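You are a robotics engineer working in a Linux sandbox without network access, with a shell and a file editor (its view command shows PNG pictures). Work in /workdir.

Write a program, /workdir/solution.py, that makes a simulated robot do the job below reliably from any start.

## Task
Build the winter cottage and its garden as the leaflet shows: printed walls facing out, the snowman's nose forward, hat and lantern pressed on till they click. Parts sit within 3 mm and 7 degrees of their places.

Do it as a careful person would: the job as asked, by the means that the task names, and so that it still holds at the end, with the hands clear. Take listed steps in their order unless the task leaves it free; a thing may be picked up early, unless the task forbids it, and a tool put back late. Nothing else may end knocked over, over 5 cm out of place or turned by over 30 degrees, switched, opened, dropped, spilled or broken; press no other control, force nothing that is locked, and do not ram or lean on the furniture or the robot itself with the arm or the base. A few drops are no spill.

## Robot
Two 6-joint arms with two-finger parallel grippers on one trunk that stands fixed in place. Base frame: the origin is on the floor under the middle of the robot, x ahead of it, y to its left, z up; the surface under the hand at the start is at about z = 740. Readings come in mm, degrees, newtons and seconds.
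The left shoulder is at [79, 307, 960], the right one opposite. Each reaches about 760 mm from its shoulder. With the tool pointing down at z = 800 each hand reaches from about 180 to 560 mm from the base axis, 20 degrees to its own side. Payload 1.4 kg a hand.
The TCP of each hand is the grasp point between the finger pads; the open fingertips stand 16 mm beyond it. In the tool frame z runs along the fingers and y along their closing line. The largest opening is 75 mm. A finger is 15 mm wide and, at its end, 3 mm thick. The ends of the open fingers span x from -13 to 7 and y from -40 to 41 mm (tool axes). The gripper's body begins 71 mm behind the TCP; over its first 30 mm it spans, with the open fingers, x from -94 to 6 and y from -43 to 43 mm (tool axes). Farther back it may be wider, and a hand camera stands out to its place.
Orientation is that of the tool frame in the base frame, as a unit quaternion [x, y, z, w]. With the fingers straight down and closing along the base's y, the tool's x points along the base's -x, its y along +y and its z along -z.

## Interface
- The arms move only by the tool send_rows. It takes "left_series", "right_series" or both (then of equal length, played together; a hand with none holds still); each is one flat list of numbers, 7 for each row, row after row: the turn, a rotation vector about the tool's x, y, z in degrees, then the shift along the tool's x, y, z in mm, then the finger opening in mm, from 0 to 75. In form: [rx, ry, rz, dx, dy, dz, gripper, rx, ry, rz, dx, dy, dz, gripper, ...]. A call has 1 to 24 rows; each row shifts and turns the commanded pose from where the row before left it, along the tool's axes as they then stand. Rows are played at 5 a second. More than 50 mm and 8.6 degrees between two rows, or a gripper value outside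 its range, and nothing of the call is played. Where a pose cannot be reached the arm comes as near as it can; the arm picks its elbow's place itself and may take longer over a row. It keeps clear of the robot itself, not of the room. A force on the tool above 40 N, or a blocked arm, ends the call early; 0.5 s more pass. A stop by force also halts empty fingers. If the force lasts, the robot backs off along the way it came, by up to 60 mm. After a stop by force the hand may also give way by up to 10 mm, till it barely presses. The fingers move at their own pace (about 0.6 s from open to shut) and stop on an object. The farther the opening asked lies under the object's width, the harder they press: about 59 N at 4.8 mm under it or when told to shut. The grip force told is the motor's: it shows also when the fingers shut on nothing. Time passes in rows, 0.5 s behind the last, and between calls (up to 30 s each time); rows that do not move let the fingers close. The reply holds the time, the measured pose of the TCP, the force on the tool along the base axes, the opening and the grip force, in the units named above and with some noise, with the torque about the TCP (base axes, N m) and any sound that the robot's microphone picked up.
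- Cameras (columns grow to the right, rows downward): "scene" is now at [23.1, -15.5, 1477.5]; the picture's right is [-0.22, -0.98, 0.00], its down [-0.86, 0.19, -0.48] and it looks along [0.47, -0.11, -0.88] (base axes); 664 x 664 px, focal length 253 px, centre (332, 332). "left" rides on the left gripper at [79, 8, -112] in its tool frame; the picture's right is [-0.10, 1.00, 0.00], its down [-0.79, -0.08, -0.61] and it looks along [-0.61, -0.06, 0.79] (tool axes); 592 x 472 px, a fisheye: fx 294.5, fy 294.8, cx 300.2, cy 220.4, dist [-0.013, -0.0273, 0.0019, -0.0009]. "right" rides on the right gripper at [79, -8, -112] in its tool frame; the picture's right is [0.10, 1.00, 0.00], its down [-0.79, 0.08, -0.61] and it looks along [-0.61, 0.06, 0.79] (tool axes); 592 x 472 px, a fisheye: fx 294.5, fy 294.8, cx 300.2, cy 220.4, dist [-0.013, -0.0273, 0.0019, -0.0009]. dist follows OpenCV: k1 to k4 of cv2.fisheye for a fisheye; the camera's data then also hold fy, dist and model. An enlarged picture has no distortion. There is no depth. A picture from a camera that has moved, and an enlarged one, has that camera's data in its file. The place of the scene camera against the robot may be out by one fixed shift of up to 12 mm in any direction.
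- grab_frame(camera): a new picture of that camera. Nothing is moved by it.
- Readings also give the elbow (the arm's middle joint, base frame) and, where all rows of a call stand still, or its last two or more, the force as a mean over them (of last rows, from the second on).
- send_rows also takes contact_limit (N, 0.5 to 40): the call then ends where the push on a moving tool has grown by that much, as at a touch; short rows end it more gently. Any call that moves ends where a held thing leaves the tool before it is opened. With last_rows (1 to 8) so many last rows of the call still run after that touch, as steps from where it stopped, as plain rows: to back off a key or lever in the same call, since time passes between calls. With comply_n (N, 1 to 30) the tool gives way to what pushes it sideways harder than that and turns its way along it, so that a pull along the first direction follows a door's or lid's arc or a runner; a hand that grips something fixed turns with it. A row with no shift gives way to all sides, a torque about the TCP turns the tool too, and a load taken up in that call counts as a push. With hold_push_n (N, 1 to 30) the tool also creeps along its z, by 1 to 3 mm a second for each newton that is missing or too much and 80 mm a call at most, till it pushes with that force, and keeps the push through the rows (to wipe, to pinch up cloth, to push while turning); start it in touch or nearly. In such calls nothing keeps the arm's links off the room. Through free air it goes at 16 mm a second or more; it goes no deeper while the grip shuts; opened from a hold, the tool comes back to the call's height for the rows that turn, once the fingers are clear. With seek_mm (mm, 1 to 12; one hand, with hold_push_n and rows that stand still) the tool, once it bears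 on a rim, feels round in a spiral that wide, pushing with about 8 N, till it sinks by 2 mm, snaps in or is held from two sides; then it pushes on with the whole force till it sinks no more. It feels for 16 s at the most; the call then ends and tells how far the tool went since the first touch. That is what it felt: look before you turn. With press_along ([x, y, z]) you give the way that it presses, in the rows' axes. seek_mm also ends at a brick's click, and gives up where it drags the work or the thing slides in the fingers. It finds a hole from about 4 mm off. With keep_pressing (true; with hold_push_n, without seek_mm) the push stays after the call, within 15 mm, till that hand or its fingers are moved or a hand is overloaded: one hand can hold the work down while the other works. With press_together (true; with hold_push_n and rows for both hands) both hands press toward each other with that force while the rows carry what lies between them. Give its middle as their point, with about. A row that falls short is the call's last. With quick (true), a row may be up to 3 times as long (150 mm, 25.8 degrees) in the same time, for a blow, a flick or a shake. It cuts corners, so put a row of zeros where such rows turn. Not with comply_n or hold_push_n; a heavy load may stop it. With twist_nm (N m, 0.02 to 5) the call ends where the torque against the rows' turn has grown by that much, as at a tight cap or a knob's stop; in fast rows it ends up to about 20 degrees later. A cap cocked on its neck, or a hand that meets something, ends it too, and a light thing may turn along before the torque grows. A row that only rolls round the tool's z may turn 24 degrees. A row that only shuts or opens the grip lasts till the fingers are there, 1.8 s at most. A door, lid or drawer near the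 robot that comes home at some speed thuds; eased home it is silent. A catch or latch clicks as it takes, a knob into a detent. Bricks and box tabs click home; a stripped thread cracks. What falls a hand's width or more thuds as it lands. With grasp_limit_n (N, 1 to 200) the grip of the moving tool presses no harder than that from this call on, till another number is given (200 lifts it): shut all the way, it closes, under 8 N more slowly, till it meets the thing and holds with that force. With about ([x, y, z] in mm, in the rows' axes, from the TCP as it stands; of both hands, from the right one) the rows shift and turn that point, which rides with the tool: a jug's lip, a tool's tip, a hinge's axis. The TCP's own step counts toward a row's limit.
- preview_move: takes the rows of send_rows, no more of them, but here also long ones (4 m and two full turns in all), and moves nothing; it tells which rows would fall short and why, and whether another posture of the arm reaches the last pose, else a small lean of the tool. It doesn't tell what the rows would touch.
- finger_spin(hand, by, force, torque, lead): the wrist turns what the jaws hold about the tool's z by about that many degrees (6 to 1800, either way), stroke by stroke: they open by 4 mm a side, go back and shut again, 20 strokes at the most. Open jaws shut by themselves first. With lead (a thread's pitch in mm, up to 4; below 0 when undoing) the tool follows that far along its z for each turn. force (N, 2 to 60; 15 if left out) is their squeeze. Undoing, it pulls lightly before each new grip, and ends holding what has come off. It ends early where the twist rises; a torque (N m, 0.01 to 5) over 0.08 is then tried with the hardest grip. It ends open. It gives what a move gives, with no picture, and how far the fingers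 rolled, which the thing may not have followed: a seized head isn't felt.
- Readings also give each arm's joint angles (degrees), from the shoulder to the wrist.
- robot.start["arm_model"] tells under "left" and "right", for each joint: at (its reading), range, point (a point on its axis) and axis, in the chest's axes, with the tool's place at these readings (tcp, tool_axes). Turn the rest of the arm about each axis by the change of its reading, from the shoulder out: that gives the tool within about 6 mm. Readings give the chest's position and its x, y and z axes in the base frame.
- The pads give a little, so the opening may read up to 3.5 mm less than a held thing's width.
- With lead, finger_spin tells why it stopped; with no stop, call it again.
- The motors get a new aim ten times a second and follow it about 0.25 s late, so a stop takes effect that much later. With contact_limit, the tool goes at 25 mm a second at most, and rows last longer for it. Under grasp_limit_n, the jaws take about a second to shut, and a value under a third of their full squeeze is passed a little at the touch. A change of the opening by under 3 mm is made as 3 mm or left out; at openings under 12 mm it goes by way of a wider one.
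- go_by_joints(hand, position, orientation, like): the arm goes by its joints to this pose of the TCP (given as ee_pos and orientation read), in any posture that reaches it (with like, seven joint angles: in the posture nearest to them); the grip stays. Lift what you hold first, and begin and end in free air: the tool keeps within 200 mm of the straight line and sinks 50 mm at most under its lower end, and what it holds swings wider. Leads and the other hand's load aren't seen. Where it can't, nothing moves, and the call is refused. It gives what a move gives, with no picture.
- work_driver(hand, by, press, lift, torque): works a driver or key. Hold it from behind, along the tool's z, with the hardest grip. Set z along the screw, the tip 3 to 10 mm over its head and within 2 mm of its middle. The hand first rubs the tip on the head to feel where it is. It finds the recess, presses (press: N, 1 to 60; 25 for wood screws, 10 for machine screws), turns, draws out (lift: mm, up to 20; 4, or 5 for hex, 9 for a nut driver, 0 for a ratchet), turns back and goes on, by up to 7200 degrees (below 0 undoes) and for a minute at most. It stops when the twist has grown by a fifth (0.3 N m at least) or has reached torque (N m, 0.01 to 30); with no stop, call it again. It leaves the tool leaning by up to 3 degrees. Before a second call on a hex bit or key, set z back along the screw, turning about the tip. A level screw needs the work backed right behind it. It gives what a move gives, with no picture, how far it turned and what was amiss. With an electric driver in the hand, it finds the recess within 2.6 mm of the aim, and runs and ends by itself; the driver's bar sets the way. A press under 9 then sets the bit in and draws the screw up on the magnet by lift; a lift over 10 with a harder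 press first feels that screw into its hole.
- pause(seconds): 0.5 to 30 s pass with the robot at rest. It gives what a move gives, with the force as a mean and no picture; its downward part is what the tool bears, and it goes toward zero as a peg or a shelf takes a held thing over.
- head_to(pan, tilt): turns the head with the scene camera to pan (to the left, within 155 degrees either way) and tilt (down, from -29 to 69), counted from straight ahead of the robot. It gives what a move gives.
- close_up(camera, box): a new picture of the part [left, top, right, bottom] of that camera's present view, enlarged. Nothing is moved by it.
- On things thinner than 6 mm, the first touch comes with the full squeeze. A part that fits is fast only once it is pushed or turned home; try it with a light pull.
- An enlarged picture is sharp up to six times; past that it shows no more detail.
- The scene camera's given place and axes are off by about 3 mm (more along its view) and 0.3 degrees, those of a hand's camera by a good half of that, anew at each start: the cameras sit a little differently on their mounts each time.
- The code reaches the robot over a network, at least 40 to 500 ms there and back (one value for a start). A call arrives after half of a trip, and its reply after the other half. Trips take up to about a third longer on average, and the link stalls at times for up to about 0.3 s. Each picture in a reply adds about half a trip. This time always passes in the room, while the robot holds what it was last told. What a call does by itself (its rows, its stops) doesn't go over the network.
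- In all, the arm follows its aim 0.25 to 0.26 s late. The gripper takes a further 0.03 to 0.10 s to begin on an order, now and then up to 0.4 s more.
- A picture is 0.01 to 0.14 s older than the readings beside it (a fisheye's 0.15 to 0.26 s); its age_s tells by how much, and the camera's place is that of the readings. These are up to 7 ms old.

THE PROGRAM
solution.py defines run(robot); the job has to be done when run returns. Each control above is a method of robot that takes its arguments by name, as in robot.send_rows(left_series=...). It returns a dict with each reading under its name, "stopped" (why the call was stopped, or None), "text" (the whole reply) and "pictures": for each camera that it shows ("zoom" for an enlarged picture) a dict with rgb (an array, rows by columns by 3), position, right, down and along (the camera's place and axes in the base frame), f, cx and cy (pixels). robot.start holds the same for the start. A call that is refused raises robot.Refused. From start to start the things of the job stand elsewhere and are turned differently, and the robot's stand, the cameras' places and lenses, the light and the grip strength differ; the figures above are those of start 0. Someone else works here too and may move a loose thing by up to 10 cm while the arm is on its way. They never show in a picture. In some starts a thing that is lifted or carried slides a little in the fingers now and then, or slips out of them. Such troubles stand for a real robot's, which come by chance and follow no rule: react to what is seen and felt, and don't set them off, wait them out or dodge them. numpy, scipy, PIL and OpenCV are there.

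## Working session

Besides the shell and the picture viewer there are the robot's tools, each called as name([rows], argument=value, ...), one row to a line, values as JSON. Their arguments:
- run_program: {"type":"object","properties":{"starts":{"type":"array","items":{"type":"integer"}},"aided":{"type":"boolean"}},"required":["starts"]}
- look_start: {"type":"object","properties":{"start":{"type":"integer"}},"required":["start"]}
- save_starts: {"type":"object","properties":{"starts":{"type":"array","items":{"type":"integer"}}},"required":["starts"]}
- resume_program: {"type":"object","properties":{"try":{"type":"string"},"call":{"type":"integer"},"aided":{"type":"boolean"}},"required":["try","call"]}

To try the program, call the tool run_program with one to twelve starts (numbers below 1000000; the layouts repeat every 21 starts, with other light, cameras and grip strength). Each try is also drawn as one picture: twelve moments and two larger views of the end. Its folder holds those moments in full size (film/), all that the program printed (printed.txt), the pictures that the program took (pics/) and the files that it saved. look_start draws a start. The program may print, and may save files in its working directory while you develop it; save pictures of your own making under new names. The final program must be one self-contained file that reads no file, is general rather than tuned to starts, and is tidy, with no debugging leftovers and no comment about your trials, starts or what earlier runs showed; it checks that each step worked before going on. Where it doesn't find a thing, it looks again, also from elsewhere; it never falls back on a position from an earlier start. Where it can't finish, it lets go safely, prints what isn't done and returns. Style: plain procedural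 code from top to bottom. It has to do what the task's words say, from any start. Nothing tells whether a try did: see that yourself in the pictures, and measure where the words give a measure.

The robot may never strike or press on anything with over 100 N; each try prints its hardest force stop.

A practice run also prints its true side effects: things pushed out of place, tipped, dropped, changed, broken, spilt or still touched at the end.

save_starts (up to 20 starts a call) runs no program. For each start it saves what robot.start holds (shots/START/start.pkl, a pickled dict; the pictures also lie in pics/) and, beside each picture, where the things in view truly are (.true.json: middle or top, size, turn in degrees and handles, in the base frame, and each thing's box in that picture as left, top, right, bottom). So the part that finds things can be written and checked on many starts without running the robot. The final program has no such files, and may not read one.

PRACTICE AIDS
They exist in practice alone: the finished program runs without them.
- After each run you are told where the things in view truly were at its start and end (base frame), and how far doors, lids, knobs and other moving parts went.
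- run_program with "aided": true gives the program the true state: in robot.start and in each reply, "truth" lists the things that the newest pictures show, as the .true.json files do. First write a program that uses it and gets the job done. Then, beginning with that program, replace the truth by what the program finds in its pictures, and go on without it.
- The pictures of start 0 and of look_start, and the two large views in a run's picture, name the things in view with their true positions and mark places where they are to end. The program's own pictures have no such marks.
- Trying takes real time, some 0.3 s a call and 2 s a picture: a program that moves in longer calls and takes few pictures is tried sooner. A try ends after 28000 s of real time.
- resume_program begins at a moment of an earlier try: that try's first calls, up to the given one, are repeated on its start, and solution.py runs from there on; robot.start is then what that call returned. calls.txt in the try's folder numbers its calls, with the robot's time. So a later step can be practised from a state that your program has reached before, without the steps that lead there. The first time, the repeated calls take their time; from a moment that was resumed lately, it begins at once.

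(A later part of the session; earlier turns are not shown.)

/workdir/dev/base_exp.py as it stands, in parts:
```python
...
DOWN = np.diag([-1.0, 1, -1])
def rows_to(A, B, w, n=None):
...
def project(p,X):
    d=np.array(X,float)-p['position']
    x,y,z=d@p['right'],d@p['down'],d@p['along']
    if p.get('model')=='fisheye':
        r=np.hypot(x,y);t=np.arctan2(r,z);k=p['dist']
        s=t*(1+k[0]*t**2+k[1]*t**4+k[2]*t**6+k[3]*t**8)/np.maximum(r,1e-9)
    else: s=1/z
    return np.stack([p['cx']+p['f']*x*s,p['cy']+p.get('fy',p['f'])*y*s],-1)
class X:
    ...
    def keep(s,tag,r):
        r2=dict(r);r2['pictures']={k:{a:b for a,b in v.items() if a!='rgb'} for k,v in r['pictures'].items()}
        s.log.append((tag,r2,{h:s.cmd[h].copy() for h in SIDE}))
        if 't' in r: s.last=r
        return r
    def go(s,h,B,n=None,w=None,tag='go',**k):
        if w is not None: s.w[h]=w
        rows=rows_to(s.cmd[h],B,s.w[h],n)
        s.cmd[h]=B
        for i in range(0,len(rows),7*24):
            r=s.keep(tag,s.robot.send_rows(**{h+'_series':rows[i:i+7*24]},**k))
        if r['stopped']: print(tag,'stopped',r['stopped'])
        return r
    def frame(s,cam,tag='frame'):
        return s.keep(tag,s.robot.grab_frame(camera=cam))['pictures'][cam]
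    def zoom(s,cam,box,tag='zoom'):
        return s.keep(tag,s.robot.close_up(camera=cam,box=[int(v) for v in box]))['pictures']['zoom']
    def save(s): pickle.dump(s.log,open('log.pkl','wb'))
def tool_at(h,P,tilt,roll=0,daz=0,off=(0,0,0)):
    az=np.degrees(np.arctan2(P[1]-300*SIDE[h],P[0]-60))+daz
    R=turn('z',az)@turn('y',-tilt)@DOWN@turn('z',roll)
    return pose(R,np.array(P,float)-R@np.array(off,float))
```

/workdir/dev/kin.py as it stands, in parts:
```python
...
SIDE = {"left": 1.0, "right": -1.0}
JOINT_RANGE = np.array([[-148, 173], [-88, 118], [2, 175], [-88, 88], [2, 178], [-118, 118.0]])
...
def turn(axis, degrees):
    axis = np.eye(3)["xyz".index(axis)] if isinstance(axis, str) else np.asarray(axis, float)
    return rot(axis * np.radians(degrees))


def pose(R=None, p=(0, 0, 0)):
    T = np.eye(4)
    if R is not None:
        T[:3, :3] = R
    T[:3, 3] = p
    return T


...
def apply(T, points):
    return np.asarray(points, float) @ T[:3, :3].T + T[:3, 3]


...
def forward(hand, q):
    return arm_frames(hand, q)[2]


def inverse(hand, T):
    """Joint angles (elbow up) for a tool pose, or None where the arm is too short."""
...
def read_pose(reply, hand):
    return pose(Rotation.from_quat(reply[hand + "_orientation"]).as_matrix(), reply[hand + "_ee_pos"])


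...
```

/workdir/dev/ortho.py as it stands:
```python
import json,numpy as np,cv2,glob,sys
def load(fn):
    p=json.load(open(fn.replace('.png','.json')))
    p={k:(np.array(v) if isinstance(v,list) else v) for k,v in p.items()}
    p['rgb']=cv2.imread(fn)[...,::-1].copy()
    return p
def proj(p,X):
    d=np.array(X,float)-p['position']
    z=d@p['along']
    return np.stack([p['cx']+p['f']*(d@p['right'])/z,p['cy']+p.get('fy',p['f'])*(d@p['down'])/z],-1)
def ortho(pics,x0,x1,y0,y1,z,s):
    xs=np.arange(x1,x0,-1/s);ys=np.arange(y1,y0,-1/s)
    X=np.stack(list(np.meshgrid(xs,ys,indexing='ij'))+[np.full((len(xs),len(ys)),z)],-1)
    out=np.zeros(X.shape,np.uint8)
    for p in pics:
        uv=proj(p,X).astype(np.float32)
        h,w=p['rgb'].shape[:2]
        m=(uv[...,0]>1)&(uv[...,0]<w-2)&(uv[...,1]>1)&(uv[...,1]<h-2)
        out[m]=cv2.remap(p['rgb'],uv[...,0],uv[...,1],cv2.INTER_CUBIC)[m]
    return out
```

```bash
cd /workdir; cat > dev/sheet.py <<'EOF'
import sys,glob,cv2,numpy as np
def sheet(files,out,cols=4,size=400):
    ims=[]
    for f in files:
        im=cv2.imread(f) if isinstance(f,str) else f
        h,w=im.shape[:2];s=size/max(h,w)
        im=cv2.resize(im,None,fx=s,fy=s,interpolation=cv2.INTER_AREA if s<1 else cv2.INTER_CUBIC)
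        c=np.zeros((size,size,3),np.uint8);c[:im.shape[0],:im.shape[1]]=im[:size,:size]
        if isinstance(f,str): cv2.putText(c,f.split('/')[-1][:-4],(3,14),0,0.45,(0,255,0),1)
        ims.append(c)
    while len(ims)%cols: ims.append(np.zeros_like(ims[0]))
    cv2.imwrite(out,np.vstack([np.hstack(ims[i:i+cols]) for i in range(0,len(ims),cols)]))
if __name__=='__main__':
    sheet(sys.argv[3:],'/workdir/pics/a.png',int(sys.argv[1]),int(sys.argv[2]))
EOF
python3 dev/sheet.py 4 420 runs/005_start1/pics/*zoom.png runs/005_start1/pics/004_right.png; python3 -c "
import pickle
L=pickle.load(open('runs/005_start1/log.pkl','rb'))
seen=set()
for tag,r,c in L:
    for t in r.get('truth') or []:
        if t['name'] not in seen and t['name'] not in ('picket fence',): seen.add(t['name']);print(t)
" | tail -6
```

```text
{'name': 'battery tea light', 'centre': [346.0, 5.0, 758.0], 'size': [36.0, 36.0, 36.0], 'yaw': -36.0, 'tilt': 0, 'foot_top_z': [740.0, 776.0]}
{'name': 'green paper tree', 'centre': [655.0, -512.0, 788.0], 'size': [32.0, 32.0, 97.0], 'yaw': -41.0, 'tilt': 0, 'foot_top_z': [740.0, 837.0]}
{'name': 'teal paper tree', 'centre': [663.0, -372.0, 779.0], 'size': [28.0, 28.0, 79.0], 'yaw': 60.0, 'tilt': 0, 'foot_top_z': [740.0, 819.0]}
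{'name': 'gold paper tree', 'centre': [444.0, -515.0, 770.0], 'size': [24.0, 24.0, 61.0], 'yaw': 63.0, 'tilt': 0, 'foot_top_z': [740.0, 801.0]}
{'name': 'snowman body', 'centre': [655.0, -264.0, 772.0], 'size': [29.0, 29.0, 64.0], 'yaw': 173.0, 'tilt': 0, 'foot_top_z': [740.0, 803.0]}
{'name': 'snowman head', 'centre': [367.0, -106.0, 749.0], 'size': [22.0, 28.0, 17.0], 'yaw': -27.0, 'tilt': 0, 'foot_top_z': [740.0, 757.0]}
```

View /workdir/pics/a.png

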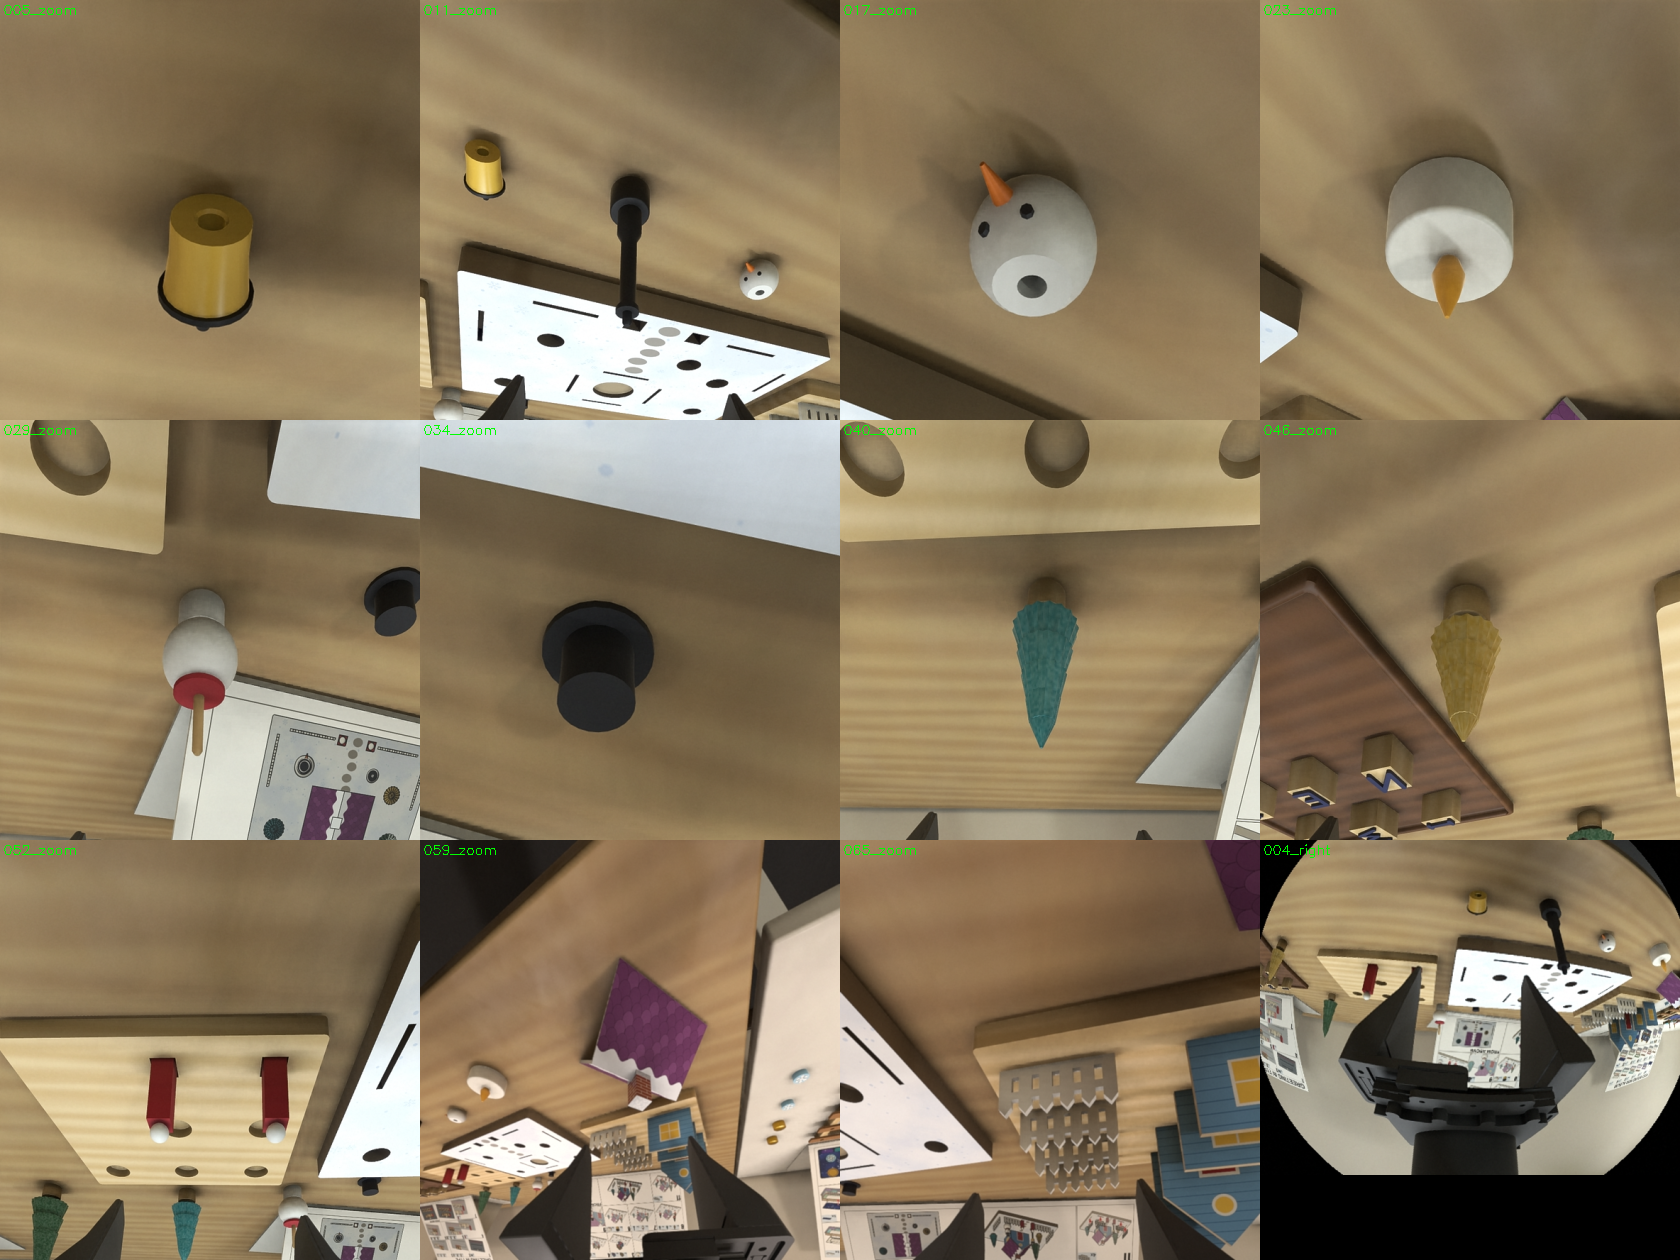

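```bash
cd /workdir/dev; cat > e4.py <<'EOF'
def run(robot):
    x=X(robot)
    x.go('left',pose(turn('z',55)@DOWN,(200,500,1000)))
    robot.head_to(pan=-10,tilt=55)
    p=x.frame('scene')
    h='right'
    P=np.array([380,-60,1000.])
    v=P+np.array([0,-80,0])-p['position'];v/=np.linalg.norm(v)
    z=np.array([0,1.,0]);z-=v*(z@v);z/=np.linalg.norm(z)
    def shot(R,w,tag):
        T=pose(R,P)
        print(tag,inverse(h,T))
        x.go(h,T,w=w); x.go(h,T,n=3)
        c=project(p,P-60*R[:,2]);hw=p['f']*0.27
        x.zoom('scene',[c[0]-hw,c[1]-hw,c[0]+hw,c[1]+hw],tag)
    Rx=np.array([-v,np.cross(z,-v),z]).T
    Ry=np.array([np.cross(-v,z),-v,z]).T
    if abs(inverse(h,pose(Ry,P))[5])>115: Ry=Ry@turn('z',180)
    shot(Ry,75,'side')
    shot(Rx,75,'top')
    x.frame(h,'open')
    shot(Rx,0,'topshut')
    x.frame(h,'shut')
    x.zoom(h,[240,130,360,250],'shut')
    robot.head_to(pan=100,tilt=0)
    x.frame('scene')
    x.go(h,pose(DOWN,(330,-250,950)),w=75)
    rng=np.random.default_rng(0)
    B=np.array([470,-60,758.])
    for h in ['right','left']:
        k=0
        while k<14:
            P=B+[rng.uniform(-70,70),rng.uniform(-80,80),0]
            T=tool_at(h,P,rng.uniform(0,40),rng.uniform(-100,100),rng.uniform(-35,35),(20,0,rng.uniform(90,130)))
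            q=inverse(h,T)
            if q is None or np.any(q<JOINT_RANGE[:,0]+6) or np.any(q>JOINT_RANGE[:,1]-6) or q[2]<35 or T[2,3]<850: continue
            q0=inverse(h,x.cmd[h]);rows=[]
            n=int(np.ceil(max(np.abs(q-q0).max()/5.5,np.linalg.norm(T[:3,3]-x.cmd[h][:3,3])/30)))
            A=x.cmd[h]
            for i in range(1,n+1):
                Q=forward(h,q0+(q-q0)*i/n);Q[2,3]+=40*np.sin(np.pi*i/n);rows+=rows_to(A,Q,75);A=Q
            x.cmd[h]=A
            for i in range(0,len(rows),168): x.keep('go',robot.send_rows(**{h+'_series':rows[i:i+168]}))
            x.frame(h,'cal');k+=1
        U=x.cmd[h].copy();U[2,3]=950;x.go(h,U)
        x.go(h,pose(turn('z',SIDE[h]*55)@DOWN,(200,SIDE[h]*500,1000)))
        if h=='right': x.go('left',pose(DOWN,(330,150,980)))
    x.save()
EOF
cat kin.py base_exp.py e4.py > ../solution.py
```

```text
(no output)
```

run_program(starts=[13], aided=true)

```text
start 13: the program ran to its end; ended at 137 s after 81 calls; force stops 0; side effects: none; picture: runs/006_start13/film.png
truly, at the start (base frame, mm): snowy garden base middle [470.0, -60.0, 749.0], turned -90.0 degrees; door gable middle [518.0, 258.0, 800.0], turned -90.0 degrees; window gable middle [558.0, 258.0, 800.0], turned -90.0 degrees; side wall middle [438.0, 258.0, 780.0], turned -90.0 degrees; side wall middle [478.0, 258.0, 780.0], turned -90.0 degrees; picket fence middle [438.0, 154.0, 767.0], turned -90.0 degrees; picket fence middle [478.0, 154.0, 767.0], turned -90.0 degrees; picket fence middle [518.0, 154.0, 767.0], turned -90.0 degrees; picket fence middle [558.0, 154.0, 767.0], turned -90.0 degrees; cottage roof middle [301.0, 184.0, 778.0], turned -18.0 degrees; battery tea light middle [330.0, 13.0, 758.0], turned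 -85.0 degrees; green paper tree middle [594.0, -191.0, 788.0], turned 3.0 degrees; teal paper tree middle [693.0, -326.0, 779.0], turned 136.0 degrees; gold paper tree middle [320.0, -208.0, 770.0], turned 3.0 degrees; snowman body middle [712.0, -447.0, 772.0], turned -165.0 degrees; snowman head middle [358.0, -353.0, 749.0], turned 156.0 degrees
truly, at the end (base frame, mm): snowy garden base middle [470.0, -60.0, 749.0], turned -90.0 degrees; door gable middle [518.0, 258.0, 800.0], turned -90.0 degrees; window gable middle [558.0, 258.0, 800.0], turned -90.0 degrees; side wall middle [438.0, 258.0, 780.0], turned -90.0 degrees; side wall middle [478.0, 258.0, 780.0], turned -90.0 degrees; picket fence middle [438.0, 154.0, 767.0], turned -90.0 degrees; picket fence middle [478.0, 154.0, 767.0], turned -90.0 degrees; picket fence middle [518.0, 154.0, 767.0], turned -90.0 degrees; cottage roof middle [301.0, 184.0, 778.0], turned -18.0 degrees; battery tea light middle [330.0, 13.0, 758.0], turned -85.0 degrees; green paper tree middle [594.0, -191.0, 788.0], turned 3.0 degrees; teal paper tree middle [693.0, -326.0, 779.0], turned 136.0 degrees; gold paper tree middle [320.0, -208.0, 770.0], turned 3.0 degrees; snowman body middle [712.0, -447.0, 772.0], turned -165.0 degrees; snowman head middle [358.0, -353.0, 749.0], turned 156.0 degrees; lamp post middle [526.0, -433.0, 775.0], turned 64.0 degrees
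side [ 12.96389783   9.6772646  126.08450004 -19.26786181  22.10758223
  28.97392829]
top [ 11.84855752  16.66962247 134.4273444  -33.31887605  21.11494256
 117.59270242]
topshut [ 11.84855752  16.66962247 134.4273444  -33.31887605  21.11494256
 117.59270242]
```

```bash
cd /workdir; ls runs/006_start13/pics/*.png | head -12; cat > /tmp/h.py <<'EOF'
import sys;sys.path.insert(0,'/workdir/dev')
from ortho import *
from kin import *
import pickle
L=pickle.load(open('runs/006_start13/log.pkl','rb'))
fs=sorted(glob.glob('runs/006_start13/pics/*zoom.png'))
ims=[];k=0
for i,(tag,r,c) in enumerate(L):
    if 't' in r and 'right_ee_pos' in r: last=r
    if tag in('side','top','topshut'):
        p=load(fs[k]);k+=1
        T=read_pose(last,'right')
        S=2.4
        a=np.arange(-130,130,1/S);z=np.arange(-220,40,1/S)
        A,Z=np.meshgrid(a,z)
        X=np.stack([A,0*A,Z],-1) if tag=='side' else np.stack([0*A,A,Z],-1)
        uv=proj(p,apply(T,X)).astype(np.float32)
        im=cv2.remap(p['rgb'],uv[...,0],uv[...,1],cv2.INTER_CUBIC)
        im=(255*(im/255)**0.6).astype(np.uint8)
        for v in range(-120,130,20):
            cv2.line(im,(int((v+130)*S),0),(int((v+130)*S),im.shape[0]),(0,255,0) if v else (255,0,0),1) if v%40==0 else 0
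            cv2.putText(im,str(v),(int((v+130)*S),10),0,0.35,(255,255,0))
        for v in range(-200,40,20):
            cv2.line(im,(0,int((v+220)*S)),(im.shape[1],int((v+220)*S)),(0,255,0) if v else (255,0,0),1) if v%40==0 else 0
            cv2.putText(im,str(v),(0,int((v+220)*S)),0,0.35,(255,255,0))
        ims.append(im)
cv2.imwrite('pics/a.png',np.hstack(ims)[...,::-1])
EOF
python3 /tmp/h.py
```

```text
runs/006_start13/pics/000_left.png
runs/006_start13/pics/000_right.png
runs/006_start13/pics/000_scene.png
runs/006_start13/pics/003_scene.png
runs/006_start13/pics/006_zoom.png
runs/006_start13/pics/010_zoom.png
runs/006_start13/pics/011_right.png
runs/006_start13/pics/014_zoom.png
runs/006_start13/pics/015_right.png
runs/006_start13/pics/016_zoom.png
runs/006_start13/pics/019_scene.png
runs/006_start13/pics/023_right.png
```

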